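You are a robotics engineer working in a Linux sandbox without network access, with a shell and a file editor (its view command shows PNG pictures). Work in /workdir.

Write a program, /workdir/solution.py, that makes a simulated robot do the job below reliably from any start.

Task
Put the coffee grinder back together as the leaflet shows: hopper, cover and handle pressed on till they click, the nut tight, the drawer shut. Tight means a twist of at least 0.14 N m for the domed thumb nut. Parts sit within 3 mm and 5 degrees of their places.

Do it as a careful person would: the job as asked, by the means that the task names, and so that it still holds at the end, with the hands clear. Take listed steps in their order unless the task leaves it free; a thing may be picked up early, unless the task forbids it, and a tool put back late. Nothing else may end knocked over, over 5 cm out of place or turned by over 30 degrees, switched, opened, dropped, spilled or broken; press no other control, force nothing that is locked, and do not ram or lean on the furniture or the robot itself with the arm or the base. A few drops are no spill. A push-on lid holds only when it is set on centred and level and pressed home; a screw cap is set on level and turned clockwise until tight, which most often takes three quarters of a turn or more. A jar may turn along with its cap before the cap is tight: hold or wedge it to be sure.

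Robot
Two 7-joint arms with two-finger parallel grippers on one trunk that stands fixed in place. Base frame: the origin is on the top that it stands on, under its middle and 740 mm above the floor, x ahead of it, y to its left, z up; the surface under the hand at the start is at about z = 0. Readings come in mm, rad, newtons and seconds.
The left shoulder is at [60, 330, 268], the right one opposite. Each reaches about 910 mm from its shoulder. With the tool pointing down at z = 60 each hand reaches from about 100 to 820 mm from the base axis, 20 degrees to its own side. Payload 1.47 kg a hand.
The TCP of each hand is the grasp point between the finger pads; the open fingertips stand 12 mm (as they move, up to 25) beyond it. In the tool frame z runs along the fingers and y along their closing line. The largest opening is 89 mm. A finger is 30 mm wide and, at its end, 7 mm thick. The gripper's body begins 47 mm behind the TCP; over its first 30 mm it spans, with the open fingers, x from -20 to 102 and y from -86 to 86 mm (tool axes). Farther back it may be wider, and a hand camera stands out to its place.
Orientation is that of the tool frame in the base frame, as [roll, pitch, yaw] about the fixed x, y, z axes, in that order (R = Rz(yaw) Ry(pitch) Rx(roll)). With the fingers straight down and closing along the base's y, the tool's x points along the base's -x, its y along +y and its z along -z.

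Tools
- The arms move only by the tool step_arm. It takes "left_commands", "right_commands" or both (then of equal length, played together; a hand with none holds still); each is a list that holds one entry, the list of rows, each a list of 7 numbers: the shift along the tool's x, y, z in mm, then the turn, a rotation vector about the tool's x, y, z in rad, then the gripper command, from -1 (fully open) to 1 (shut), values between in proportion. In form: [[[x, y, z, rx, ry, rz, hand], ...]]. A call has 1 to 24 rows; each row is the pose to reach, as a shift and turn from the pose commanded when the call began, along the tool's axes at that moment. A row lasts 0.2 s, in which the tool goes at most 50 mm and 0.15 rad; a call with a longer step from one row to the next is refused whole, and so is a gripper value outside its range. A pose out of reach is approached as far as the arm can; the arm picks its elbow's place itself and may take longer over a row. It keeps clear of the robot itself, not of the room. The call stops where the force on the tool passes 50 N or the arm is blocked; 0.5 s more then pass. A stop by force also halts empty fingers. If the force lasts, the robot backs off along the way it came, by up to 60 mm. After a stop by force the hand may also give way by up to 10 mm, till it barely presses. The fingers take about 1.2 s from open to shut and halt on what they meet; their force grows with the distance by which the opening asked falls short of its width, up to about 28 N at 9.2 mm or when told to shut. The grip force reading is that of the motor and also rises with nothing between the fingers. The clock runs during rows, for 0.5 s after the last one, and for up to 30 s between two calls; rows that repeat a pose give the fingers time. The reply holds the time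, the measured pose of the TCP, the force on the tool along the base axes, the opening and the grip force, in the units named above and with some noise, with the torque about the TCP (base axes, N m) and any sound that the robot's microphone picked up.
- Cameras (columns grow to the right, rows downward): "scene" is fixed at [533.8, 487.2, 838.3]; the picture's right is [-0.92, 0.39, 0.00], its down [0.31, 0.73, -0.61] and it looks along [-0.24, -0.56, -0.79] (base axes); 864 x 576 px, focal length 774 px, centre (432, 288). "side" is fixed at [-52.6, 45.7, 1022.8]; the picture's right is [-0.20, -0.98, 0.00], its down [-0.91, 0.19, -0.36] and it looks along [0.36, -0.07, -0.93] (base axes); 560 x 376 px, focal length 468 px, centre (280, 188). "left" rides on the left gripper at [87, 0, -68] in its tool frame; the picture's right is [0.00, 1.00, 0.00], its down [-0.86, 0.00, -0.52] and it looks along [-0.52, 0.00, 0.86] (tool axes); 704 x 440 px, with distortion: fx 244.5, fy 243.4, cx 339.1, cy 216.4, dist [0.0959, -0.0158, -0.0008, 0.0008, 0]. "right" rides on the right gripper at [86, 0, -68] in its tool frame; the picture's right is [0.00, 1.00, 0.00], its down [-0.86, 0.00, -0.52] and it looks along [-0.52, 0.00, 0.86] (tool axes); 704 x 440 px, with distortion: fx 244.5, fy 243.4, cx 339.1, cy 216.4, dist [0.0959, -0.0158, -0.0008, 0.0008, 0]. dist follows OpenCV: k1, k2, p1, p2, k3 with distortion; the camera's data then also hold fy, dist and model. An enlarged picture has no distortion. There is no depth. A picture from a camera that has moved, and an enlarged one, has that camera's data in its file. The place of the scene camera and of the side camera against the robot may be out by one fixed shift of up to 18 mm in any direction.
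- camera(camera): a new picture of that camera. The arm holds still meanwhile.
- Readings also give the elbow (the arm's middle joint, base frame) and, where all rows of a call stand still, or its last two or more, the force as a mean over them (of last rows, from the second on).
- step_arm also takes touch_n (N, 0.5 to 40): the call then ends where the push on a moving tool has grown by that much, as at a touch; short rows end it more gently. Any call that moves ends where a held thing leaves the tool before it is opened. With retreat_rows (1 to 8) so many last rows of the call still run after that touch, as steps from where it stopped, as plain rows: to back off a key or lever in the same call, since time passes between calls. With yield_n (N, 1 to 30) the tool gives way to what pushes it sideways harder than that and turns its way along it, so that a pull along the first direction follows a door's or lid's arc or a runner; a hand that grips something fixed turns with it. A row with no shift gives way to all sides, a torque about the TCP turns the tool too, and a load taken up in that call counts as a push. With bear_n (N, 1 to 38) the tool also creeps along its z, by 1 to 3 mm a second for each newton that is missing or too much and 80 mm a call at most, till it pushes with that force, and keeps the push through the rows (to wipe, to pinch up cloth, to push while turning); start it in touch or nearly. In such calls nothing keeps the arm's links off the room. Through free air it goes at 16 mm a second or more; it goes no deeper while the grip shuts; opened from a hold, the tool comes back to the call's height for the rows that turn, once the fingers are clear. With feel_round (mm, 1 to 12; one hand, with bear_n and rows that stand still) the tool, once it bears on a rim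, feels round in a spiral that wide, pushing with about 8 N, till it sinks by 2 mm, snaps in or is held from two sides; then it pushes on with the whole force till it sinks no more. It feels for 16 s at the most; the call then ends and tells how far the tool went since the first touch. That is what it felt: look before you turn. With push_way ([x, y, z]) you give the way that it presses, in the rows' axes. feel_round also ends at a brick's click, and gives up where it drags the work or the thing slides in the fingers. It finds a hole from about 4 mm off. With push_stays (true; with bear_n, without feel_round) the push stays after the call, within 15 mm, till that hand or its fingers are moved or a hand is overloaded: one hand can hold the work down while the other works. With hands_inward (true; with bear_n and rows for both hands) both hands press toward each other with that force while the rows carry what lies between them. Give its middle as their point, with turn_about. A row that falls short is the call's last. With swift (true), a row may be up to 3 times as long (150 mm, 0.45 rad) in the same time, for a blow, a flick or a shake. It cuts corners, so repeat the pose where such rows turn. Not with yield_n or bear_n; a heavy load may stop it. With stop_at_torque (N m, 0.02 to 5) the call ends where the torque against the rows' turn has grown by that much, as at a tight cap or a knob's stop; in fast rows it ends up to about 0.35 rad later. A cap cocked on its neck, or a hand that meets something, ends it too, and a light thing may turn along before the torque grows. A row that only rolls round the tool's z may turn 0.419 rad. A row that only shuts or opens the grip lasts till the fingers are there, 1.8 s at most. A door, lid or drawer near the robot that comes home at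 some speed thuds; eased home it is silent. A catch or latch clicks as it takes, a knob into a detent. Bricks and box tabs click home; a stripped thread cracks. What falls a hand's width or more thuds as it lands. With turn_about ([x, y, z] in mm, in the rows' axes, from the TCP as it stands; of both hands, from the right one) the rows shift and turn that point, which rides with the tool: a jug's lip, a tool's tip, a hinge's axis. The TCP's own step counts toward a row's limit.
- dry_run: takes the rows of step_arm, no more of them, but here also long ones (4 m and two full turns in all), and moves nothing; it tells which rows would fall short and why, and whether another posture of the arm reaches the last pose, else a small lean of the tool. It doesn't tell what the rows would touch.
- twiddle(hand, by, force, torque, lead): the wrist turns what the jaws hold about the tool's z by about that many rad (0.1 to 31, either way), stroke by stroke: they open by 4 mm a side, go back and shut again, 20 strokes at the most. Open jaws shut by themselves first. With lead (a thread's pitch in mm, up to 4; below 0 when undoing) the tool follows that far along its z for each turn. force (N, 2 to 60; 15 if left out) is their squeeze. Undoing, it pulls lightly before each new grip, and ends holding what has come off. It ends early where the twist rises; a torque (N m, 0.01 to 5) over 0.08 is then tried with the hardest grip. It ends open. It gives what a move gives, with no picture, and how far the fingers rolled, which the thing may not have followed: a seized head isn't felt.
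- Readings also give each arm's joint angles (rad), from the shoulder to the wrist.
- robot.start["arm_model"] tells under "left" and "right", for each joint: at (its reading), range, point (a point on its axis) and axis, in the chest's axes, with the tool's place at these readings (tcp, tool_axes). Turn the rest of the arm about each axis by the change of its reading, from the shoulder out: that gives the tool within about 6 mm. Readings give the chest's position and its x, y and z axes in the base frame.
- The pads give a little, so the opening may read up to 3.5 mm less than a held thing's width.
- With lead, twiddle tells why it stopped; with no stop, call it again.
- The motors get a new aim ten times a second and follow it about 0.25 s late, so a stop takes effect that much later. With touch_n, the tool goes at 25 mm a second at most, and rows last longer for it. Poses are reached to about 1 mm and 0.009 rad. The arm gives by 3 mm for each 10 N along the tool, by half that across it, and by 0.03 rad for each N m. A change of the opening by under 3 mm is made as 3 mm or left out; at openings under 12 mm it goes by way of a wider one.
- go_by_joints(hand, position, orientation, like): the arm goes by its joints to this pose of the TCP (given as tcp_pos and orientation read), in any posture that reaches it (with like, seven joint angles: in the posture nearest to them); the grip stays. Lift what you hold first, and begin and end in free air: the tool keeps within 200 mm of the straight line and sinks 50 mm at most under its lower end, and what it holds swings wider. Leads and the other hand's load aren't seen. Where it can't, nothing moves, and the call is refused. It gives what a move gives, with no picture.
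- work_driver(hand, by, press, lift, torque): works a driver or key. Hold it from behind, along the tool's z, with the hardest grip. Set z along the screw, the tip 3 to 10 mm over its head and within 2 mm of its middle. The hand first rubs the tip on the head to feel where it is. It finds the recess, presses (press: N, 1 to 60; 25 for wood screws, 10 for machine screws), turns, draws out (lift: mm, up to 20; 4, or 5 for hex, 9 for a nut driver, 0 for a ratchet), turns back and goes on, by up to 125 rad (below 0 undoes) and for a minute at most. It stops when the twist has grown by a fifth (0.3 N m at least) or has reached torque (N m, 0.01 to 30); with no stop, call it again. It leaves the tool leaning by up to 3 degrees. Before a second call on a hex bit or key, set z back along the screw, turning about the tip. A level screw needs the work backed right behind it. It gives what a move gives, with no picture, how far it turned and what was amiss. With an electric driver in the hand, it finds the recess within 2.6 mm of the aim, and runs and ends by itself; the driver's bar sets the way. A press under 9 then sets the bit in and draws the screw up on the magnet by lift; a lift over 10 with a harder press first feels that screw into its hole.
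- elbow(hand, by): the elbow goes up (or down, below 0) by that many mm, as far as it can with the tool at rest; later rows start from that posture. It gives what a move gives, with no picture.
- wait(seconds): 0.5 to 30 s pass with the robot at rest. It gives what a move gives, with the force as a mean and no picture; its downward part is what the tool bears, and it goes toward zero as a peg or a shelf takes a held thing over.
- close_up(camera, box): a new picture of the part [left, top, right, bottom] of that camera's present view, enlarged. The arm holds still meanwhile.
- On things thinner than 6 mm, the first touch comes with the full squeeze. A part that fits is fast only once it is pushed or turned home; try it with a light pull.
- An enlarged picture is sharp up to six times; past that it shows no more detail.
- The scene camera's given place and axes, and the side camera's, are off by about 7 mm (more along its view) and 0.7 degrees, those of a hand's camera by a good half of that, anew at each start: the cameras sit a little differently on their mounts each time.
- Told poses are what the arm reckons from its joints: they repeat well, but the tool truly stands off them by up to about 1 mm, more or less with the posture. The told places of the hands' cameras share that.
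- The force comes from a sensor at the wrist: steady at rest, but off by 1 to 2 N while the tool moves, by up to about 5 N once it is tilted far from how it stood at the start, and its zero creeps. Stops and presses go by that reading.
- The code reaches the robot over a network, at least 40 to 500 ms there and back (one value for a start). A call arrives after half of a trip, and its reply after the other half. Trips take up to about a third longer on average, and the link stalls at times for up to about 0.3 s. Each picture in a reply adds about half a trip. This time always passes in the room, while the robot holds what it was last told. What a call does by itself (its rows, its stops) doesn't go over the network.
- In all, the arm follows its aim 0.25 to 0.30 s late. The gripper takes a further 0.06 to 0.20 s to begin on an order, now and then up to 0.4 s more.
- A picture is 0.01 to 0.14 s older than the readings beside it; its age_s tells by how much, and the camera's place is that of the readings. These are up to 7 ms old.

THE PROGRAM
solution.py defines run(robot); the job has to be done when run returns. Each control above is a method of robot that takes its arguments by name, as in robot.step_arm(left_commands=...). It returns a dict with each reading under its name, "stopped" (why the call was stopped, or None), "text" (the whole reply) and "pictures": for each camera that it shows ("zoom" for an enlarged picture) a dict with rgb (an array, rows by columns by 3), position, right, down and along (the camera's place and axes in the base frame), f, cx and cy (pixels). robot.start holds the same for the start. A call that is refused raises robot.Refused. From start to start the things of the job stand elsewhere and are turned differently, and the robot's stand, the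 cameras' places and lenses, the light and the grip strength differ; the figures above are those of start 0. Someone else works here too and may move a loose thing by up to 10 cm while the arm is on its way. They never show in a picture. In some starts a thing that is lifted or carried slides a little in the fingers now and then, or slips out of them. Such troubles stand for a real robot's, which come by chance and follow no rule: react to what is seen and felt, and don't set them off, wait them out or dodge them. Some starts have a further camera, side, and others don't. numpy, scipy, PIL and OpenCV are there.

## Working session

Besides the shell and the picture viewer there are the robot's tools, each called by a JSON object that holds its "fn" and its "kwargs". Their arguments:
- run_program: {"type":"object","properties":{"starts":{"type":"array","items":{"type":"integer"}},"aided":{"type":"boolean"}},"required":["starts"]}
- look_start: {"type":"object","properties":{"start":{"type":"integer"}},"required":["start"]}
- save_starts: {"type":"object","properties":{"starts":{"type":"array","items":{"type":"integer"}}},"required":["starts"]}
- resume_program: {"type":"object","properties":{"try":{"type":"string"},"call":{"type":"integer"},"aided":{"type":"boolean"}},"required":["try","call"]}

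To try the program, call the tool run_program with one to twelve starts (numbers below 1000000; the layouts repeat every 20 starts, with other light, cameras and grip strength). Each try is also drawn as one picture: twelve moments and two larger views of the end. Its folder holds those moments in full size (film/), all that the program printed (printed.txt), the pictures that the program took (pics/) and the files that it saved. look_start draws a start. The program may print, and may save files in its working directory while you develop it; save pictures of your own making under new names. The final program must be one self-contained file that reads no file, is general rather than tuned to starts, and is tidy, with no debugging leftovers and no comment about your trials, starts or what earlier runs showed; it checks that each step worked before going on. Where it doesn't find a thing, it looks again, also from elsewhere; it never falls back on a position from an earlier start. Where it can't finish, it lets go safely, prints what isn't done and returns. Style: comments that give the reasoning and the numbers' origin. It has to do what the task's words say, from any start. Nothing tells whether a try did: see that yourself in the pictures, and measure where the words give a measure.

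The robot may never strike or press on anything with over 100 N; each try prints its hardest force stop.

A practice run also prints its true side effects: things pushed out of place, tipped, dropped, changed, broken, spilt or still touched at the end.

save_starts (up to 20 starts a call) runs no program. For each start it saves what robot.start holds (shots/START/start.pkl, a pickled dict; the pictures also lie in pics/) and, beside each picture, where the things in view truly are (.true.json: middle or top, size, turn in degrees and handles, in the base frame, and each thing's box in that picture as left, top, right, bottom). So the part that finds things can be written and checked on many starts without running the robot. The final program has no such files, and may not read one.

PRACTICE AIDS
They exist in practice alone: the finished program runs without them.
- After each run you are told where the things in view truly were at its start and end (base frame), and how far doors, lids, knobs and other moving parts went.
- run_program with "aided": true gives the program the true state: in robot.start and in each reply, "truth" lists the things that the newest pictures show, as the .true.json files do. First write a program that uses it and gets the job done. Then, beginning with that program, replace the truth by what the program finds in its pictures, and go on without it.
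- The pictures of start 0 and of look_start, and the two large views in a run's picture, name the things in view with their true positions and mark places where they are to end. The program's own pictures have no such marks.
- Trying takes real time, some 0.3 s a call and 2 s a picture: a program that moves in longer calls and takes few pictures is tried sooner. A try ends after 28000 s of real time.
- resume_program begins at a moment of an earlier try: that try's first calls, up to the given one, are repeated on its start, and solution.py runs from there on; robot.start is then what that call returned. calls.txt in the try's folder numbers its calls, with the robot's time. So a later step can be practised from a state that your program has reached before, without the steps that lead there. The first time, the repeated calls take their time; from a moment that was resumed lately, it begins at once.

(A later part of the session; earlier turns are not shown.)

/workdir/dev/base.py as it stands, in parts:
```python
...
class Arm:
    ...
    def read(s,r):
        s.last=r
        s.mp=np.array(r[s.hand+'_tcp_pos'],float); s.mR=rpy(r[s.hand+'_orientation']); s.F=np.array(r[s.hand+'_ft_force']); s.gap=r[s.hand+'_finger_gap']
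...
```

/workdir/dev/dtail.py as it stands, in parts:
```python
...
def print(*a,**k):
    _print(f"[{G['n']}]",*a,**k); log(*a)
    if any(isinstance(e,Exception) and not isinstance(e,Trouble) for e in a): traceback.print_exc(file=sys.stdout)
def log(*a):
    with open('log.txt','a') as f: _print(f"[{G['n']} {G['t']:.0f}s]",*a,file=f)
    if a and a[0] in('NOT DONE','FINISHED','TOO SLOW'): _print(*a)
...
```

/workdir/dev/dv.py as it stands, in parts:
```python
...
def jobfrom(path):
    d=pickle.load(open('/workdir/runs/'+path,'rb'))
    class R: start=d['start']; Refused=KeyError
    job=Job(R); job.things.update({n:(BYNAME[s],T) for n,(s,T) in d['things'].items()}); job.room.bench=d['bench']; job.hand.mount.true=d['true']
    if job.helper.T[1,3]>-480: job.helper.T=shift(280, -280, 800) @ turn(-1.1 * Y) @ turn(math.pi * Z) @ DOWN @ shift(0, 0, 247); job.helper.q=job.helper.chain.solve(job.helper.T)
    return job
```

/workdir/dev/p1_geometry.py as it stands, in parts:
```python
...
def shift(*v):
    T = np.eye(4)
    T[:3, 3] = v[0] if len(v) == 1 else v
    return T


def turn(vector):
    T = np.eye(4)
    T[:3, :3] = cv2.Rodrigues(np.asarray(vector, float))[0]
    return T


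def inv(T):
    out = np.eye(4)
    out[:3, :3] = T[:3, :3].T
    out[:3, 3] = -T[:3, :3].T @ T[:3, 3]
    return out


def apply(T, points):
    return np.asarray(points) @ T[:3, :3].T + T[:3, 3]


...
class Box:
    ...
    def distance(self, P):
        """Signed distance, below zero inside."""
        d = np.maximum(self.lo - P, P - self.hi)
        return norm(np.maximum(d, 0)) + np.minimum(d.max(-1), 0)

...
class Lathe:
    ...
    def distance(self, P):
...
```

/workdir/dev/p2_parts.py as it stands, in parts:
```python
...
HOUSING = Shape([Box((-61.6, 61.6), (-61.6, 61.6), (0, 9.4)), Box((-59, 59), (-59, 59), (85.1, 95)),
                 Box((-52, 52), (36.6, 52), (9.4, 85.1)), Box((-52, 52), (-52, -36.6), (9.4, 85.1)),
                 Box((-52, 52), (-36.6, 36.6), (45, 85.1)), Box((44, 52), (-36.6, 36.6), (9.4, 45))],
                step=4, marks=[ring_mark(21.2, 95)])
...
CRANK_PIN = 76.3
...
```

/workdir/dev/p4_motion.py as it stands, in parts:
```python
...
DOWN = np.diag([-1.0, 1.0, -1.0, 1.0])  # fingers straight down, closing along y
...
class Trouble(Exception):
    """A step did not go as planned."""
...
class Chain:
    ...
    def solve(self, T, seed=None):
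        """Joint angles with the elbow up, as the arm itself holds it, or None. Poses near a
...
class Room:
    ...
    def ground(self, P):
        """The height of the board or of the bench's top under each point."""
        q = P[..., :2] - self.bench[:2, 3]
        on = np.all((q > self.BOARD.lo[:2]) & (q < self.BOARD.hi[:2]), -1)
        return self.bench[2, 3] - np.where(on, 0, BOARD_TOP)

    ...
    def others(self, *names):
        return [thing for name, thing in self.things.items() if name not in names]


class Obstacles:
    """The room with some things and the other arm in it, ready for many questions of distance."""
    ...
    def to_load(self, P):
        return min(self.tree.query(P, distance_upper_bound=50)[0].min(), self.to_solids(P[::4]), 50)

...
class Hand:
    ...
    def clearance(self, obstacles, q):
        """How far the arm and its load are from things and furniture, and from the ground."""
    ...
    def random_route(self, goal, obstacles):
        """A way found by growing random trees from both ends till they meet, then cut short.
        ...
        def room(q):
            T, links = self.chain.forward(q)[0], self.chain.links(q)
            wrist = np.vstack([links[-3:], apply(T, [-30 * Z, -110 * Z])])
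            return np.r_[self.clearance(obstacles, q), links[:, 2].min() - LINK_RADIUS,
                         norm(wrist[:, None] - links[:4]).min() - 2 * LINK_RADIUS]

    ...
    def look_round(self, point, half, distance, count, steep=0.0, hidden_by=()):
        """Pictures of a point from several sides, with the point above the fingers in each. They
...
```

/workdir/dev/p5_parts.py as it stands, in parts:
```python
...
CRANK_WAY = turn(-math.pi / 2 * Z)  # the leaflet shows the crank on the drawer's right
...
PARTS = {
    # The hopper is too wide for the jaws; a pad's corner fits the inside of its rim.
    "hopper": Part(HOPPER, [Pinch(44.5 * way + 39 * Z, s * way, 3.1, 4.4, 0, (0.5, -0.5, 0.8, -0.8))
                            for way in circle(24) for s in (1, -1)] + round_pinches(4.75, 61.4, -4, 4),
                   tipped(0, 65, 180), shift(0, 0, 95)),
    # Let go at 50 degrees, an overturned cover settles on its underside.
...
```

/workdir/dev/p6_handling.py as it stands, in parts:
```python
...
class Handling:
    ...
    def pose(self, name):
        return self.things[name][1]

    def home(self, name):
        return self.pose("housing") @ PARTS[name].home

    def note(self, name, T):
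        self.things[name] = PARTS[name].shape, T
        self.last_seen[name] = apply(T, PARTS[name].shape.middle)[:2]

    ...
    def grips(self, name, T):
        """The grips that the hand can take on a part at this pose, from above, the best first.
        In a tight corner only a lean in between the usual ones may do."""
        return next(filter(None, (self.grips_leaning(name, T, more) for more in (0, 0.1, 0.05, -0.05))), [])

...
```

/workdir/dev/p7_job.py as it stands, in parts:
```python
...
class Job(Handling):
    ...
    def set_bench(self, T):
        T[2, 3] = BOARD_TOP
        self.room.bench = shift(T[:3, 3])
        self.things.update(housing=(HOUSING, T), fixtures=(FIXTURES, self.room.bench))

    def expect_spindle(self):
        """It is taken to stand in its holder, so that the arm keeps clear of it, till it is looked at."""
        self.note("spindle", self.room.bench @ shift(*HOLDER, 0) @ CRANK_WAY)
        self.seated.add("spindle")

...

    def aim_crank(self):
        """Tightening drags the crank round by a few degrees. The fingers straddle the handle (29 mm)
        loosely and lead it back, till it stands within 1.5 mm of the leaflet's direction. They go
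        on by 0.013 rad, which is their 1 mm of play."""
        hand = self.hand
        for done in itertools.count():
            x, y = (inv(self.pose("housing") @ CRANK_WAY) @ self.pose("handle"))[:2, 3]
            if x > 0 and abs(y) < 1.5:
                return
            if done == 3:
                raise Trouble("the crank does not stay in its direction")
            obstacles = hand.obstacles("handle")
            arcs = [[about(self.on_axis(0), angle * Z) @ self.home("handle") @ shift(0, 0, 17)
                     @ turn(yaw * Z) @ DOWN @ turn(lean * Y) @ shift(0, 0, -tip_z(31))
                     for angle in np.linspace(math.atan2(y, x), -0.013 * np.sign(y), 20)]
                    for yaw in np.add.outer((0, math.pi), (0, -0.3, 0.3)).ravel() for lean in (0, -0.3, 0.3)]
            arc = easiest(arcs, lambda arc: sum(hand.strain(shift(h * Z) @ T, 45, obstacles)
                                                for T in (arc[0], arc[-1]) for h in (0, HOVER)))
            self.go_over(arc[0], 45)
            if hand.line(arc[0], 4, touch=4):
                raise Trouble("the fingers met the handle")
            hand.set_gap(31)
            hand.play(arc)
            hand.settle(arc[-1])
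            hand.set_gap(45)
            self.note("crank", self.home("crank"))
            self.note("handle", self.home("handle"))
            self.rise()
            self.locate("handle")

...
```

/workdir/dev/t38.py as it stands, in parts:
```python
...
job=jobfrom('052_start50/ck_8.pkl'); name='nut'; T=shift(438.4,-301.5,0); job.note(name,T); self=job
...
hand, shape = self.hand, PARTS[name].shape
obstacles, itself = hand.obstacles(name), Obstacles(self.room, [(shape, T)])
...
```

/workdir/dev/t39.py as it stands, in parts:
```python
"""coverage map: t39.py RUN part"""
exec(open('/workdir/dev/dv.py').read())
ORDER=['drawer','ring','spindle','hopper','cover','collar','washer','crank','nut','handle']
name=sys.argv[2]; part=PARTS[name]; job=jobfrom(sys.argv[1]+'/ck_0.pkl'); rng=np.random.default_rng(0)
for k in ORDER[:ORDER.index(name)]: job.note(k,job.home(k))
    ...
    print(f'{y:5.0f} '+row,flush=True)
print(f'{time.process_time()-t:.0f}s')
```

```bash
cd /workdir; export OMP_NUM_THREADS=1 OPENBLAS_NUM_THREADS=1; cat > dev/t40.py <<'EOF'
"""coverage monte carlo: t40.py RUN part x0 x1 y0 y1 n"""
exec(open('/workdir/dev/dv.py').read())
ORDER=['drawer','ring','spindle','hopper','cover','collar','washer','crank','nut','handle']
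def go(run,name,x0,x1,y0,y1,n):
    part=PARTS[name]; job=jobfrom(run+'/ck_0.pkl'); rng=np.random.default_rng(1)
    for k in ORDER[:ORDER.index(name)]: job.note(k,job.home(k))
    for k in ORDER[ORDER.index(name):]:
        if k!='spindle' or name=='spindle': job.things.pop(k,None)
    B=job.room.bench; L,R=job.hand,job.helper
    def parked(h):
        h.T=shift(280, -280*h.chain.mirror, 800) @ turn(-1.1 * Y) @ turn(math.pi * Z) @ DOWN @ shift(0, 0, 247); h.q=h.chain.solve(h.T)
    parked(L)
    if R.T[1,3]>-480: parked(R)
    fix=Obstacles(job.room,job.room.others()); t=time.process_time(); res=[]; bad=[]
    while len(res)<n:
        x,y,yaw=rng.uniform(x0,x1),rng.uniform(y0,y1),rng.uniform(0,6.28)
        T=B@shift(x,y,0); T[2,3]=job.room.ground(T[:3,3]); T=T@turn(yaw*Z)@shift(-part.shape.middle*[1,1,0])
        P=apply(T,part.shape.cloud)
        if fix.to_load(P[P[:,2]>T[2,3]+0.5])<1.5 or np.ptp(job.room.ground(P))>0 or HOUSING.distance(apply(inv(B),P)).min()<0: continue
        job.hand,job.helper=L,R; c='L' if job.grips(name,T) else '.'
        if c=='.':
            job.hand,job.helper=R,L; c='R' if job.grips(name,T) else '.'
        res.append(c)
        if c=='.': bad.append((round(x),round(y),round(math.degrees(yaw))))
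    print(name,B[:2,3].round(),{c:res.count(c) for c in 'LR.'},bad,f'{time.process_time()-t:.0f}s',flush=True)
for spec in sys.argv[2:]:
    a=spec.split(','); go(sys.argv[1],a[0],*map(int,a[1:]))
EOF
S="crank,-80,60,-320,-80,40 nut,-70,90,-300,-70,50 washer,-90,90,-290,-100,30 hopper,-220,110,-50,300,15 cover,-220,110,-50,300,20 handle,-230,100,-60,300,25"
(timeout 575 python3 dev/t40.py 051_start53 $S > /tmp/o.txt 2>&1 &) ; timeout 575 python3 dev/t40.py 052_start50 $S > /tmp/n.txt 2>&1; cat /tmp/n.txt /tmp/o.txt
```

```text
crank [419. -54.] {'L': 40, 'R': 0, '.': 0} [] 38s
nut [419. -54.] {'L': 48, 'R': 1, '.': 1} [(24, -107, 261)] 83s
washer [419. -54.] {'L': 30, 'R': 0, '.': 0} [] 43s
hopper [419. -54.] {'L': 15, 'R': 0, '.': 0} [] 52s
cover [419. -54.] {'L': 20, 'R': 0, '.': 0} [] 93s
handle [419. -54.] {'L': 25, 'R': 0, '.': 0} [] 87s
crank [ 370. -104.] {'L': 39, 'R': 1, '.': 0} [] 34s
nut [ 370. -104.] {'L': 46, 'R': 4, '.': 0} [] 79s
washer [ 370. -104.] {'L': 30, 'R': 0, '.': 0} [] 38s
hopper [ 370. -104.] {'L': 15, 'R': 0, '.': 0} [] 48s
cover [ 370. -104.] {'L': 20, 'R': 0, '.': 0} [] 90s
handle [ 370. -104.] {'L': 25, 'R': 0, '.': 0} [] 84s
```

```bash
cd /workdir; for f in runs/05[012]*/; do l=$f/log.txt; [ -f $l ] || l=$f/printed.txt; echo "$(basename $f) $(grep "fit calibrate\|fit see_housing" $l | sed -E 's/.*fit (.)[a-z_]* housing [0-9.]+ e[0-9-]+ \[ *([0-9.]+) +(-[0-9.]+) +[0-9. ]+\] y([0-9.-]+) .*/\1\4/' | tr '\n' ' ') | $(grep "fit see_housing" $l | tail -1 | cut -d' ' -f8-12) | $(grep "fit look_closely handle" $l | tail -1 | sed -E 's/.*e[0-9]+ (\[[^]]*\]).*TRUE (.*)/\1 \2/')"; done
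```

```text
050_start52 c-0.3 c-0.3 c-0.3 s-0.2 s-0.3 s-0.2 s-0.2 s-0.3 s-0.2 s-0.2  | e172 [371.  -55.9  | [ 371.9 -133.4  214. ] [371.0, -133.0, 215.0] y81.0 t1
050_start62 c0.2 c0.2 c0.2 s0.1 s0.2 s0.2 s0.2 s0.2 s0.2 s0.2  | e166 [422.2 -53.8  57.9] | [ 423.9 -131.2  214.2] [423.0, -132.0, 215.0] y100.0 t1
051_start41 c-0.1 c-0.1 c-0.1 s-0.2 s-0.1 s-0.1 s-0.2 s-0.1 s-0.1 s-0.0  | e177 [ 370.4 -104.2  | [ 370.3 -181.6  213.9] [371.0, -182.0, 215.0] y92.0 t1
051_start53 c0.2 c0.2 c0.1 s0.1 s0.1 s0.1 s0.1 s0.1 s0.1 s0.0  | e129 [ 369.5 -104.5  | [ 368.4 -181.7  214.1] [369.0, -182.0, 215.0] y-17.0 t1
051_start56 c-0.2 c-0.2 c-0.2 s-0.2 s-0.2 s-0.2 s-0.1 s-0.3 s-0.1 s-0.2  | e185 [ 420.2 -104.6  | [ 420.1 -182.2  214.4] [421.0, -182.0, 215.0] y145.0 t1
051_start66 c-0.2 c-0.2 c-0.2 s-0.2 s-0.2 s-0.2 s-0.2 s-0.2 s-0.2 s-0.2 s-0.2  | e204 [ 372.1 -105.  | [ 372.5 -181.9  214. ] [371.0, -182.0, 215.0] y16.0 t1
052_start43 c1.1 c0.8 c0.8 s0.8 s0.7 s0.7 s0.8 s0.7 s0.9 s0.9  | e204 [421.6 -53.5  57.3] | [ 424.2 -131.   213.9] [424.0, -132.0, 215.0] y-35.0 t1
052_start45 c-0.2 c-0.4 c-0.4 s-0.4 s-0.4 s-0.4 s-0.3 s-0.5 s-0.5 s-0.4  | e140 [420.9 -57.1  58. | [ 421.9 -134.5  214.6] [422.0, -133.0, 215.0] y49.0 t1
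052_start48 c0.3 c0.5 c0.5 s1.0 s0.9 s0.9 s0.8 s0.8 s0.8 s0.9  | e182 [421.3 -56.7  57.6] | [ 423.6 -133.4  213.8] [423.0, -133.0, 215.0] y159.0 t1
052_start50 c0.1 c0.0 c-0.0 s-0.0 s0.0 s0.0 s0.0 s0.0 s0.1 s0.0 s0.0 c0.2 c0.2 c0.2 s0.1 c0.4 c0.4 c0.4 s0.1 c0.4 c0.5 c0.5 s0.1 c0.3 c0.4 c0.4 s0.1 c0.2 c0.2 c0.2 s0.0 c0.2 c0.1 c0.1  | e135 [420.7 -54.1  57.4] | 
052_start54 c-0.0 c-0.1 c-0.1 s-0.0 s-0.1 s-0.0 s-0.1 s-0.1 s-0.0 s-0.0 s-0.1  | e171 [421.4 -54.5  57.7] | [ 421.9 -131.1  214.3] [422.0, -132.0, 215.0] y31.0 t1
052_start55 c-0.1 c-0.1 c-0.1 s-0.0 s-0.0 s-0.0 s-0.0 s-0.0 s-0.0 s0.0 c0.2 c0.2 c0.2  | e169 [420.3 -55.9  57.5] | [ 419.9 -133.2  214.2] [421.0, -133.0, 215.0] y35.0 t1
```

```bash
cd /workdir; python3 - <<'EOF'
p='dev/p7_job.py'; s=open(p).read()
a=s.index('    def aim_crank(self):'); b=s.index('            obstacles = hand.obstacles("handle")\n            arcs')
s=s[:a]+'''    def aim_crank(self):
        """Tightening drags the crank round by a few degrees. The fingers straddle the handle (29 mm)
        loosely and lead it back to the leaflet's direction. They go on by 0.013 rad, which is their
        1 mm of play, and also by what the last try fell short."""
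        hand, further = self.hand, 0
        for done in itertools.count():
            x, y = (inv(self.pose("housing") @ CRANK_WAY) @ self.pose("handle"))[:2, 3]
            if x > 0 and abs(y) < (1 if done < 3 else 2):
                return
            if done == 3:
                raise Trouble("the crank does not stay in its direction")
            if done:
                further = np.clip(further - y / CRANK_PIN, -0.03, 0.03)
'''+s[b:]
s=s.replace("np.linspace(math.atan2(y, x), -0.013 * np.sign(y), 20)]","np.linspace(math.atan2(y, x), further - 0.013 * np.sign(y), 20)]")
open(p,'w').write(s)
EOF
head -14 runs/051_start66/printed.txt | cut -c1-200; head -12 runs/051_start66/calls.txt | cut -c1-200; echo; grep -B7 -A6 "missed the ring" runs/052_start45/log.txt | cut -c1-200; echo;  grep -B9 -A40 "missed the drawer" runs/052_start48/log.txt | grep -v "matches" | cut -c1-200
```

```text
[0 0s] ===== finding the grinder
[6 11s]  fit find_housing housing 0.41 e329 [ 370.7 -105.    57.1] y-0.2 t0.0 moved [ 2.7 -3.  -0.4] 0.2deg TRUE [370.0, -105.0, 58.0] y-90.0 t0
[6 11s]  random route right None
Trying again: there is no free way for the arm
[9 28s]   peek housing [370.0, -105.0, 58.0] y-90.0 t0 | hopper [425.0, 26.0, 32.0] y165.0 t0 | cover [293.0, 65.0, 29.0] y-90.0 t0 | spindle [425.0, -230.0, 86.0] y-90.0 t0 | crank [397.0, -364.0, 12
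[17 40s]  fit find_housing housing 0.38 e382 [ 371.  -105.5   57.3] y0.1 t0.0 moved [-5.   0.5 -0.2] 0.1deg TRUE [370.0, -105.0, 58.0] y-90.0 t0
[17 40s]  random route right None
Trying again: there is no free way for the arm
[20 60s]   peek housing [370.0, -105.0, 58.0] y-90.0 t0 | hopper [425.0, 26.0, 32.0] y165.0 t0 | cover [293.0, 65.0, 29.0] y-90.0 t0 | spindle [425.0, -230.0, 86.0] y-90.0 t0 | crank [397.0, -364.0, 1
[28 77s]  fit find_housing housing 0.40 e366 [ 370.8 -104.9   57.2] y-1.4 t0.0 moved [ 2.8 -2.9 -0.3] 1.4deg TRUE [370.0, -105.0, 58.0] y-90.0 t0
[28 77s]  random route right 30
[71 157s]  fit calibrate housing 0.42 e773 [ 371.5 -104.7   57.4] y-0.2 t0.0 moved [ 0.7  0.2 -0.1] 1.2deg TRUE [370.0, -105.0, 58.0] y-90.0 t0
[71 157s]  fit calibrate housing 0.43 e777 [ 371.5 -104.7   57.4] y-0.2 t0.0 moved [0. 0. 0.] 0.0deg TRUE [370.0, -105.0, 58.0] y-90.0 t0
[71 157s]  fit calibrate housing 0.43 e777 [ 371.5 -104.7   57.4] y-0.2 t0.0 moved [-0. -0.  0.] 0.0deg TRUE [370.0, -105.0, 58.0] y-90.0 t0
1 2.1 s go_by_joints
2 2.3 s close_up
3 7.9 s go_by_joints
4 8.0 s close_up
5 11.1 s go_by_joints
6 11.2 s close_up
7 26.6 s step_arm
8 27.7 s step_arm
9 27.9 s camera
10 29.6 s go_by_joints
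11 29.8 s close_up
12 31.7 s go_by_joints

[139 264s] CHECKPOINT 1 real 407 cpu 73
[139 264s] ===== burr ring
[145 272s]  fit look_closely ring 0.50 e327 [307.2 208.8  16.4] y-0.0 t0.2 moved [-0.7 -0.1  0.9] 0.3deg TRUE [307.0, 210.0, 16.0] y-54.0 t0
[145 272s]  fit look_closely ring 0.55 e368 [307.2 208.8  16.4] y-0.0 t0.2 moved [ 0. -0.  0.] 0.0deg TRUE [307.0, 210.0, 16.0] y-54.0 t0
[145 272s]  fit levelled ring 0.55 e363 [307.1 208.9  16. ] y-0.0 t0.0 moved [-0.1  0.1  0. ] 0.0deg TRUE [307.0, 210.0, 16.0] y-54.0 t0
[145 272s] pick ring lean 0.00 cost 1.2 gap 68 w 52.2 [ 0.    0.   46.64]
[150 285s]  fit pick ring 0.47 e99 [306.7 208.9  16. ] y-0.0 t0.0 moved [-0.4  0.   0. ] 0.0deg TRUE [307.0, 210.0, 16.0] y-54.0 t0
[157 295s] Trying again: the fingers missed the ring
[162 300s]   peek housing [421.0, -55.0, 58.0] y-90.0 t0 | hopper [486.0, 88.0, 32.0] y23.0 t0 | cover [280.0, 81.0, 29.0] y-180.0 t0 | spindle [475.0, -180.0, 86.0] y-90.0 t0 | crank [373.0, -245.0, 
[170 312s]  fit look_closely ring 0.01 e-73 [304.5 210.6  13.8] y0.1 t5.7 moved [-2.6  1.7 -2.2] 5.7deg TRUE [285.0, 284.0, 16.0] y-52.0 t0
[170 312s]  matches ring True (0.02 e-3 [304. 178.  22.] t72) (0.02 e-12 [316. 242.  24.] t78) (0.03 e-14 [301. 227.  24.] t79)
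[170 312s]  fit look_closely ring 0.01 e-42 [303.7 177.7  22. ] y108.0 t71.9 moved [-0.1  0.1 -0.1] 0.6deg TRUE [285.0, 284.0, 16.0] y-52.0 t0
[170 312s]  fit look_closely ring 0.02 e-39 [315.9 242.1  23.6] y-24.6 t78.3 moved [ 0.2  0.3 -0.1] 0.0deg TRUE [285.0, 284.0, 16.0] y-52.0 t0
[176 321s]  matches ring True (0.50 e100 [285. 283.  16.] t0) (0.16 e11 [285. 283.  11.] t178) (0.12 e1 [208. 119.  24.] t82)

[138 258s]  gap 51.6
[138 258s] put_down [381.  144.2  10. ] y150.0 t0.0
[141 263s]  fit seen_in_hand ring 0.34 e57 [380.7 143.9  69.4] y150.0 t1.6 moved [-0.8 -2.  -2.2] 2.0deg TRUE [382.0, 144.0, 71.0] y-52.0 t0
[141 263s]  load [ 1.1  0.3 -2.2] y-0.0 t2.0 51.6 TRUE [382.0, 144.0, 71.0] y-52.0 t0
[153 284s]  fit look_closely ring 0.56 e370 [384.  143.2  25.7] y149.9 t0.1 moved [ 2.5 -1.3  1.8] 0.5deg TRUE [383.0, 144.0, 26.0] y-52.0 t0
[153 284s]  fit look_closely ring 0.58 e387 [384.  143.2  25.7] y149.9 t0.1 moved [ 0. -0. -0.] 0.0deg TRUE [383.0, 144.0, 26.0] y-52.0 t0
[153 284s]  fit levelled ring 0.58 e387 [384.  143.3  26. ] y149.9 t0.0 moved [-0.   0.1  0. ] 0.0deg TRUE [383.0, 144.0, 26.0] y-52.0 t0
[153 284s] pick drawer lean 0.20 cost 1.1 gap 85 w 69 [18.31  0.   30.35]
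[159 296s]  fit pick drawer 0.23 e47 [ 211.5 -242.1   28.7] y179.1 t10.1 moved [0.3 0.3 0. ] 0.2deg TRUE [209.0, -241.0, 28.0] y88.0 t10
[170 312s] Trying again: the fingers missed the drawer
[175 318s]   peek housing [420.0, -55.0, 58.0] y-90.0 t0 | hopper [510.0, 114.0, 32.0] y116.0 t0 | cover [301.0, 238.0, 19.0] y-165.0 t0 | spindle [475.0, -180.0, 86.0] y-90.0 t0 | crank [385.0, -347.
[183 334s]  fit look_closely drawer 0.26 e201 [ 209.6 -242.    28.5] y179.4 t10.2 moved [-1.6  0.4 -0.2] 0.5deg TRUE [208.0, -241.0, 28.0] y89.0 t10
[183 334s]  fit look_closely drawer 0.26 e196 [ 209.5 -242.1   28.5] y179.3 t10.1 moved [ 0.  -0.  -0.1] 0.1deg TRUE [208.0, -241.0, 28.0] y89.0 t10
[183 334s]  fit look_closely drawer 0.21 e139 [ 192.7 -241.8   25.7] y-0.8 t10.1 moved [-0.1 -0.  -0.2] 0.0deg TRUE [208.0, -241.0, 28.0] y89.0 t10
[183 334s]  fit look_closely drawer 0.26 e202 [ 209.6 -242.    28.6] y179.3 t10.1 moved [-0.  -0.   0.1] 0.1deg TRUE [208.0, -241.0, 28.0] y89.0 t10
[183 334s] pick drawer lean 0.20 cost 1.8 gap 85 w 69 [18.31  0.   30.35]
[188 344s]  fit pick drawer 0.29 e72 [ 209.1 -242.5   28.6] y179.1 t10.1 moved [-0.4 -0.4  0. ] 0.2deg TRUE [208.0, -241.0, 28.0] y89.0 t10
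[200 361s]  fit seen_in_hand drawer 0.21 e27 [ 209.8 -243.7   29.5] y179.2 t10.0 moved [-0.3 -1.3  1. ] 1.1deg TRUE [208.0, -242.0, 29.0] y89.0 t8
[201 364s]  gap 69.9
[203 377s] HEARD thud
[203 377s] STOP go_by_joints stopped (left hand): the held thing left the tool; the commanded pose is now the measured one
[203 377s] Trying again: it slipped out of the fingers
[208 383s]   peek housing [420.0, -55.0, 58.0] y-90.0 t0 | hopper [510.0, 114.0, 32.0] y116.0 t0 | cover [301.0, 238.0, 19.0] y-165.0 t0 | spindle [475.0, -180.0, 86.0] y-90.0 t0 | crank [385.0, -347.
[215 397s]  fit look_closely drawer 0.07 e-3 [408.5 -56.3  39.3] y-2.2 t4.2 moved [ 4.7 -0.3  0.1] 5.0deg TRUE [266.0, -31.0, 29.0] y-108.0 t0
[227 425s]  fit look_closely drawer 0.33 e311 [266.7 -32.2  28.9] y-17.9 t0.8 moved [-0.  -0.6  0.3] 0.7deg TRUE [266.0, -31.0, 29.0] y-108.0 t0
[227 425s]  fit look_closely drawer 0.33 e309 [266.7 -32.2  29. ] y-17.8 t0.8 moved [-0.   0.  -0.2] 0.3deg TRUE [266.0, -31.0, 29.0] y-108.0 t0
[227 425s]  fit look_closely drawer 0.29 e207 [267.1 -32.3  25.9] y-18.1 t178.6 moved [-0.1  0.2  0.2] 0.3deg TRUE [266.0, -31.0, 29.0] y-108.0 t0
[227 425s]  fit look_closely drawer 0.35 e337 [266.7 -32.3  29. ] y-17.8 t0.8 moved [-0.  -0.   0.1] 0.1deg TRUE [266.0, -31.0, 29.0] y-108.0 t0
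[227 425s]  fit levelled drawer 0.35 e329 [266.6 -32.3  29.2] y-17.9 t0.0 moved [-0. -0.  0.] 0.1deg TRUE [266.0, -31.0, 29.0] y-108.0 t0
[227 425s] pick drawer lean 0.00 cost 0.8 gap 85 w 69 [20.    0.   30.52]
[232 438s]  fit pick drawer 0.40 e111 [266.  -32.   29.2] y-17.9 t0.0 moved [-0.6  0.3  0. ] 0.0deg TRUE [266.0, -31.0, 29.0] y-108.0 t0
[244 454s]  fit seen_in_hand drawer 0.27 e33 [266.1 -32.8  29.3] y-17.5 t0.4 moved [-0.2 -0.8 -0. ] 0.3deg TRUE [266.0, -32.0, 29.0] y-108.0 t0
[245 457s] STOP step_arm stopped in row 5 (left hand): the held thing left the tool; the commanded pose is now the measured one
[245 457s] Trying again: it slipped out of the fingers
[250 463s]   peek housing [420.0, -55.0, 58.0] y-90.0 t0 | hopper [510.0, 114.0, 32.0] y116.0 t0 | cover [301.0, 238.0, 19.0] y-165.0 t0 | spindle [475.0, -180.0, 86.0] y-90.0 t0 | crank [385.0, -347.
[256 473s]  fit look_closely drawer 0.34 e320 [261.5 -30.4  28.9] y-17.6 t0.9 moved [-5.2  1.9 -0.3] 0.9deg TRUE [261.0, -29.0, 29.0] y-108.0 t0
[256 473s]  fit look_closely drawer 0.34 e324 [261.5 -30.4  29. ] y-17.7 t0.9 moved [-0.1  0.1 -0. ] 0.3deg TRUE [261.0, -29.0, 29.0] y-108.0 t0
[256 473s]  fit look_closely drawer 0.25 e189 [279.9 -36.2  28.8] y162.1 t1.2 moved [-0.  -0.1  0.1] 0.4deg TRUE [261.0, -29.0, 29.0] y-108.0 t0
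[256 473s]  fit look_closely drawer 0.36 e352 [261.4 -30.4  29. ] y-17.6 t0.9 moved [-0. -0. -0.] 0.0deg TRUE [261.0, -29.0, 29.0] y-108.0 t0
[256 473s]  fit levelled drawer 0.35 e338 [261.4 -30.3  29.2] y-17.7 t0.0 moved [-0.   0.1  0. ] 0.1deg TRUE [261.0, -29.0, 29.0] y-108.0 t0
[256 473s] pick drawer lean 0.00 cost 0.8 gap 85 w 69 [20.    0.   30.52]
[261 486s]  fit pick drawer 0.40 e108 [260.7 -30.2  29.2] y-17.8 t0.0 moved [-0.7  0.1  0. ] 0.1deg TRUE [261.0, -29.0, 29.0] y-108.0 t0
[273 502s]  fit seen_in_hand drawer 0.19 e18 [260.3 -31.2  29.2] y-18.1 t0.8 moved [-0.1 -0.6 -0.3] 0.9deg TRUE [260.0, -30.0, 29.0] y-108.0 t0
[274 504s]  gap 69.9
[276 506s]  fit seen_in_hand drawer 0.18 e15 [297.  -57.4  61.5] y0.3 t0.4 moved [-0.1 -0.5 -1.3] 1.1deg TRUE [296.0, -56.0, 62.0] y-89.0 t0
```

```bash
cd /workdir; export OMP_NUM_THREADS=1 OPENBLAS_NUM_THREADS=1; cat > dev/t41.py <<'EOF'
exec(open('/workdir/dev/dv.py').read())
seen=set()
for f in sorted(glob.glob('runs/*/ck_0.pkl')):
    d=pickle.load(open(f,'rb')); s=d['start']; n=f.split('start')[1].split('/')[0]
    if n in seen: continue
    seen.add(n); r=f.rsplit('/',1)[0]; l=r+'/log.txt' if os.path.exists(r+'/log.txt') else r+'/printed.txt'
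    rr=[x.split()[-1] for x in open(l) if 'random route right' in x]
    print(r,d['bench'][:2,3].round(),np.round(s['right_tcp_pos']),np.round(s['right_joint angles'],1),rr[:4])
EOF
python3 dev/t41.py
```

```text
runs/034_start0 [420. -56.] [ 306. -347.  382.] [-0.9 -0.9  0.4  2.2  0.3  1.8  2.6] []
runs/038_start2 [421. -55.] [ 212. -581.  308.] [ 0.7 -1.5 -0.7  2.2 -0.9  2.1 -3.1] []
runs/040_start21 [ 370. -104.] [ 282. -367.  311.] [-1.  -1.1  0.5  2.5  0.4  1.7  2.4] ['3']
runs/040_start27 [421. -55.] [ 330. -325.  379.] [-0.8 -0.8  0.5  2.2  0.4  1.7  2.7] ['2']
runs/040_start29 [ 370. -105.] [  70. -730.  336.] [-0.9 -0.3 -0.5  2.  -0.2  1.4  1.7] []
runs/040_start30 [420. -56.] [ 337. -317.  395.] [-0.8 -0.8  0.5  2.1  0.3  1.8  2.7] ['2']
runs/040_start31 [421. -54.] [ 360. -290.  371.] [-1.  -0.8  0.6  2.1  0.5  1.7  2.7] ['3']
runs/040_start36 [ 421. -104.] [ 280. -368.  383.] [-1.1 -1.   0.4  2.2  0.4  1.9  2.4] ['3']
runs/042_start42 [421. -55.] [ 364. -286.  319.] [-0.9 -0.8  0.7  2.3  0.5  1.6  2.8] ['2', '4']
runs/042_start47 [421. -54.] [ 318. -336.  370.] [-0.9 -0.9  0.5  2.2  0.4  1.7  2.6] ['3']
runs/046_start51 [420. -54.] [ 352. -301.  356.] [-0.8 -0.8  0.6  2.2  0.4  1.7  2.8] ['3', '3']
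runs/046_start67 [420. -54.] [ 402. -352.  295.] [-0.9 -0.6  0.7  2.3  0.4  1.4  2.7] ['2', '8', '4', '5']
runs/047_start44 [ 420. -154.] [ 352. -372.  332.] [-0.9 -0.7  0.5  2.3  0.3  1.5  2.6] ['2']
runs/047_start49 [ 370. -104.] [ 269. -376.  384.] [-1.1 -1.   0.4  2.2  0.3  1.8  2.4] ['3', '4']
runs/049_start46 [ 369. -105.] [ 371. -384.  313.] [-0.8 -0.7  0.5  2.3  0.3  1.4  2.7] ['2']
runs/049_start64 [ 421. -156.] [ 358. -380.  332.] [-0.9 -0.7  0.5  2.3  0.3  1.5  2.6] ['2', '3']
runs/050_start52 [370. -55.] [ 368. -280.  329.] [-0.8 -0.8  0.6  2.2  0.4  1.6  2.8] ['3', '3']
runs/050_start62 [421. -54.] [ 324. -220.  386.] [ 0.6 -0.6 -0.1  2.1 -0.1  1.6 -2.6] ['2', '4']
runs/051_start41 [ 369. -104.] [ 357. -397.  367.] [-1.  -0.7  0.5  2.2  0.3  1.6  2.6] ['2', '3']
runs/051_start53 [ 370. -104.] [ 275. -372.  359.] [-1.1 -1.   0.4  2.3  0.4  1.8  2.4] ['3', '3']
runs/051_start56 [ 419. -104.] [ 408. -386.  304.] [-1.1 -0.6  0.7  2.2  0.4  1.4  2.6] ['3', '3']
runs/051_start66 [ 371. -105.] [  80. -847.  267.] [-2.7  0.6  1.5  1.7 -0.6  1.4  2.1] ['None', 'None', '30', '3']
runs/052_start43 [421. -54.] [ 375. -325.  313.] [-0.9 -0.7  0.6  2.3  0.4  1.5  2.7] ['3', '4']
runs/052_start45 [420. -56.] [ 359. -292.  324.] [-0.8 -0.8  0.6  2.3  0.4  1.6  2.8] ['3', '4']
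runs/052_start48 [421. -56.] [ 369. -279.  328.] [-0.8 -0.8  0.6  2.2  0.4  1.6  2.8] ['3', '4']
runs/052_start50 [419. -54.] [ 189. -594.  310.] [ 0.8 -1.6 -0.7  2.2 -0.9  2.3 -3.1] ['10', '4']
runs/052_start54 [420. -54.] [ 325. -329.  368.] [-0.9 -0.9  0.5  2.2  0.4  1.7  2.7] ['3', '4']
runs/052_start55 [419. -55.] [ 323. -331.  361.] [-0.9 -0.9  0.5  2.2  0.4  1.7  2.7] ['3', '5', '4']
```

{"fn": "save_starts", "kwargs": {"starts": [1001,1004,1006,1009,1013,1016,1012,1021,1024,1026,1029,1033,1036,1032,1041,1044,1046,1049,1053,1056]}}

```text
shots/1001: start.pkl, pics/000_scene.true.json, pics/000_right.true.json, pics/000_left.true.json, pics/000_side.true.json
shots/1004: start.pkl, pics/000_scene.true.json, pics/000_right.true.json, pics/000_left.true.json, pics/000_side.true.json
shots/1006: start.pkl, pics/000_scene.true.json, pics/000_right.true.json, pics/000_left.true.json, pics/000_side.true.json
shots/1009: start.pkl, pics/000_scene.true.json, pics/000_right.true.json, pics/000_left.true.json, pics/000_side.true.json
shots/1013: start.pkl, pics/000_scene.true.json, pics/000_right.true.json, pics/000_left.true.json, pics/000_side.true.json
shots/1016: start.pkl, pics/000_scene.true.json, pics/000_right.true.json, pics/000_left.true.json, pics/000_side.true.json
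shots/1012: start.pkl, pics/000_scene.true.json, pics/000_right.true.json, pics/000_left.true.json, pics/000_side.true.json
shots/1021: start.pkl, pics/000_scene.true.json, pics/000_right.true.json, pics/000_left.true.json, pics/000_side.true.json
shots/1024: start.pkl, pics/000_scene.true.json, pics/000_right.true.json, pics/000_left.true.json, pics/000_side.true.json
shots/1026: start.pkl, pics/000_scene.true.json, pics/000_right.true.json, pics/000_left.true.json, pics/000_side.true.json
shots/1029: start.pkl, pics/000_scene.true.json, pics/000_right.true.json, pics/000_left.true.json, pics/000_side.true.json
shots/1033: start.pkl, pics/000_scene.true.json, pics/000_right.true.json, pics/000_left.true.json, pics/000_side.true.json
shots/1036: start.pkl, pics/000_scene.true.json, pics/000_right.true.json, pics/000_left.true.json, pics/000_side.true.json
shots/1032: start.pkl, pics/000_scene.true.json, pics/000_right.true.json, pics/000_left.true.json, pics/000_side.true.json
shots/1041: start.pkl, pics/000_scene.true.json, pics/000_right.true.json, pics/000_left.true.json, pics/000_side.true.json
shots/1044: start.pkl, pics/000_scene.true.json, pics/000_right.true.json, pics/000_left.true.json, pics/000_side.true.json
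shots/1046: start.pkl, pics/000_scene.true.json, pics/000_right.true.json, pics/000_left.true.json, pics/000_side.true.json
shots/1049: start.pkl, pics/000_scene.true.json, pics/000_right.true.json, pics/000_left.true.json, pics/000_side.true.json
shots/1053: start.pkl, pics/000_scene.true.json, pics/000_right.true.json, pics/000_left.true.json, pics/000_side.true.json
shots/1056: start.pkl, pics/000_scene.true.json, pics/000_right.true.json, pics/000_left.true.json, pics/000_side.true.json
```

```bash
cd /workdir; export OMP_NUM_THREADS=1 OPENBLAS_NUM_THREADS=1; cat > dev/t42.py <<'EOF'
exec(open('/workdir/dev/dv.py').read())
def cases():
    for d in sorted(glob.glob('shots/*/start.pkl'),key=lambda f:int(f.split('/')[1])):
        n=d.split('/')[1]; s=pickle.load(open(d,'rb')); H=None
        for f in glob.glob(f'shots/{n}/pics/*.true.json'):
            for t in json.load(open(f))['things']:
                if t['name']=='grinder housing': H=t['centre'][:2]
        yield n,s,H
    for r in('051_start66','040_start29','052_start50'):
        d=pickle.load(open(f'runs/{r}/ck_0.pkl','rb')); yield r,d['start'],d['bench'][:2,3].round()
if __name__=='__main__' and len(sys.argv)==1:
  for n,s,H in cases():
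    if s['right_tcp_pos'][1]<-420 or s['left_tcp_pos'][1]>150: print(n,H,np.round(s['right_tcp_pos']),np.round(s['right_joint angles'],1),np.round(s['right_elbow']),'L',np.round(s['left_tcp_pos']))
  print(np.round(s['arm_model']['right']['range'],2).T)
EOF
python3 dev/t42.py; ls shots | wc -l
```

```text
2 [420.0, -55.0] [ 212. -581.  308.] [ 0.7 -1.5 -0.7  2.2 -0.9  2.1 -3.1] [-131. -549.  331.] L [385.  72. 333.]
5 [420.0, -55.0] [ 202. -588.  352.] [ 0.8 -1.4 -0.6  2.1 -0.9  2.2 -3.1] [-117. -555.  348.] L [392.   4. 392.]
9 [370.0, -105.0] [ 187. -711.  268.] [ 0.9 -0.8 -1.5  1.7  2.3 -1.5 -0.5] [ -20. -530.  474.] L [384. -76. 367.]
15 [420.0, -55.0] [ 198. -589.  343.] [ 0.8 -1.5 -0.6  2.1 -0.9  2.2 -3.1] [-120. -556.  338.] L [386.  62. 314.]
1001 [370.0, -105.0] [  68. -730.  376.] [-1.1 -0.3 -0.4  1.9 -0.1  1.5  1.7] [  27. -310.  563.] L [316. -48. 397.]
1024 [420.0, -155.0] [ 392. -434.  301.] [-1.  -0.6  0.6  2.2  0.3  1.4  2.5] [  26. -214.  540.] L [390.  30. 297.]
051_start66 [ 371. -105.] [  80. -847.  267.] [-2.7  0.6  1.5  1.7 -0.6  1.4  2.1] [ -79. -451.  502.] L [387. -59. 326.]
040_start29 [ 370. -105.] [  70. -730.  336.] [-0.9 -0.3 -0.5  2.  -0.2  1.4  1.7] [  10. -308.  561.] L [463.  -5. 359.]
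052_start50 [419. -54.] [ 189. -594.  310.] [ 0.8 -1.6 -0.7  2.2 -0.9  2.3 -3.1] [-128. -558.  305.] L [462.  30. 385.]
[[-3.05 -2.02 -3.05 -0.05 -3.05 -1.66 -3.05]
 [ 3.05  2.06  3.05  3.16  3.05  3.11  3.05]]
40
```

```bash
cd /workdir; export OMP_NUM_THREADS=1 OPENBLAS_NUM_THREADS=1; cat > dev/t43.py <<'EOF'
import sys; sys.argv.append('x')
exec(open('/workdir/dev/t42.py').read())
want=sys.argv[1].split(',')
_rng=np.random.default_rng
for n,s,H in cases():
    if n not in want: continue
    class R: start=s; Refused=KeyError
    job=Job(R); job.set_bench(shift(*H,10)); job.expect_spindle(); h=job.helper; L=job.hand
    def trav(T): L.T=T; L.q=L.chain.solve(T)
    L.travel=trav; L.look=lambda *a:1; b=job.room.bench; job.room.bench=None; L.look_round(np.r_[380,-70,50],220,430,3,steep=0.76); job.room.bench=b
    T=shift(280, -280, 800) @ turn(-1.1 * Y) @ turn(math.pi * Z) @ DOWN @ shift(0, 0, 247); goal=h.chain.solve(T); ob=h.obstacles()
    print(n,'left at',L.T[:3,3].round(),'start room',h.clearance(ob,h.q).round(),'goal room',h.clearance(ob,goal).round(),flush=True)
    for seed in range(4):
        np.random.default_rng=lambda k=0:_rng(seed); t=time.process_time(); w=h.random_route(goal,ob)
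        print('   ',w and len(w),f'{time.process_time()-t:.0f}s',end='',flush=True)
    print()
EOF
(timeout 560 python3 dev/t43.py 2,5,9,15 > /tmp/o.txt 2>&1 &) ; timeout 560 python3 dev/t43.py 1001,051_start66,040_start29,052_start50 > /tmp/n.txt 2>&1; sleep 10; cat /tmp/n.txt /tmp/o.txt
```

```text
1001 left at [ 379. -176.  367.] start room [-70. 364.] goal room [ 30. 656.]
    9 2s    9 2s    8 2s    10 3s
051_start66 left at [ 380. -177.  366.] start room [ -8. 255.] goal room [ 30. 656.]
    None 13s    None 14s    None 14s    None 14s
040_start29 left at [298.  73. 363.] start room [-72. 325.] goal room [ 30. 656.]
    8 3s    10 4s    6 3s    8 3s
052_start50 left at [296.  73. 363.] start room [ 21. 299.] goal room [ 30. 656.]
    8 5s    12 3s    8 4s    9 5s
2 left at [ 380. -177.  366.] start room [  8. 296.] goal room [ 30. 656.]
    11 4s    7 6s    11 4s    16 8s
5 left at [ 382. -176.  366.] start room [ -2. 340.] goal room [ 30. 656.]
    9 3s    10 3s    11 4s    10 5s
9 left at [ 471. -123.  366.] start room [-37. 255.] goal room [ 30. 656.]
    9 13s    8 8s    13 4s    9 14s
15 left at [ 380. -178.  367.] start room [  8. 331.] goal room [ 30. 656.]
    12 3s    10 2s    10 4s    11 5s
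```

```bash
cd /workdir; head -8 runs/041_start29/printed.txt | cut -c1-160; tail -3 runs/041_start29/printed.txt | cut -c1-300; ls shots/1001/pics runs/051_start66/film | head -40; python3 - <<'EOF'
import cv2,numpy as np
a=cv2.imread('shots/1001/pics/000_scene.png'); b=cv2.imread('shots/1001/pics/000_side.png'); c=cv2.imread('shots/1001/pics/000_right.png')
ims=[cv2.resize(i,(int(i.shape[1]*440/i.shape[0]),440)) for i in(a,b,c) if i is not None]
cv2.imwrite('v/a.png',np.hstack(ims))
EOF
```

```text
[0 0s] ===== finding the grinder
[8 11s]  fit find_housing housing 0.28 e217 [ 369.8 -106.4   58.4] y-0.1 t0.0 moved [-2.2 -0.4  0.9] 0.1deg TRUE [370.0, -105.0, 58.0] y-90.0 t0
[22 33s]  fit calibrate housing 0.43 e668 [ 369.7 -105.3   57.4] y0.0 t0.0 moved [-0.   1.2 -0.1] 0.1deg TRUE [370.0, -105.0, 58.0] y-90.0 t0
[22 33s]  fit calibrate housing 0.43 e672 [ 369.8 -105.2   57.5] y-0.0 t0.0 moved [0.  0.  0.1] 0.0deg TRUE [370.0, -105.0, 58.0] y-90.0 t0
[22 33s]  fit calibrate housing 0.43 e673 [ 369.8 -105.2   57.6] y-0.0 t0.0 moved [0. 0. 0.] 0.0deg TRUE [370.0, -105.0, 58.0] y-90.0 t0
[22 33s] mount [-1.4  0.5 -0.5] y0.0 t0.5
[62 92s] REFUSED go_by_joints it found no way there; nothing moved
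[63 94s] REFUSED go_by_joints it found no way there; nothing moved
[1363 2020s]  load [0.2 0.  0.3] y0.0 t0.9 20.0 TRUE [251.0, 35.0, 67.0] y-90.0 t1
[1371 2031s]   peek housing [369.0, -104.0, 58.0] y-90.0 t0 | hopper [369.0, -104.0, 127.0] y-15.0 t0 | cover [369.0, -104.0, 160.0] y-176.0 t0 | spindle [368.0, -103.0, 139.0] y-91.0 t0 | crank [251.0, 34.0, 22.0] y-90.0 t0 | nut [352.0, -394.0, 10.0] y-146.0 t0 | handle [152.0, -59.0, 17.0] y55.0 
[1371 2031s] NOT DONE crank
runs/051_start66/film:
00_0s.png
01_69s.png
02_129s.png
03_277s.png
04_430s.png
05_659s.png
06_844s.png
07_1010s.png
08_1245s.png
09_1661s.png
10_1823s.png
11_1945s.png

shots/1001/pics:
000_left.json
000_left.png
000_left.true.json
000_right.json
000_right.png
000_right.true.json
000_scene.json
000_scene.png
000_scene.true.json
000_side.json
000_side.png
000_side.true.json
```

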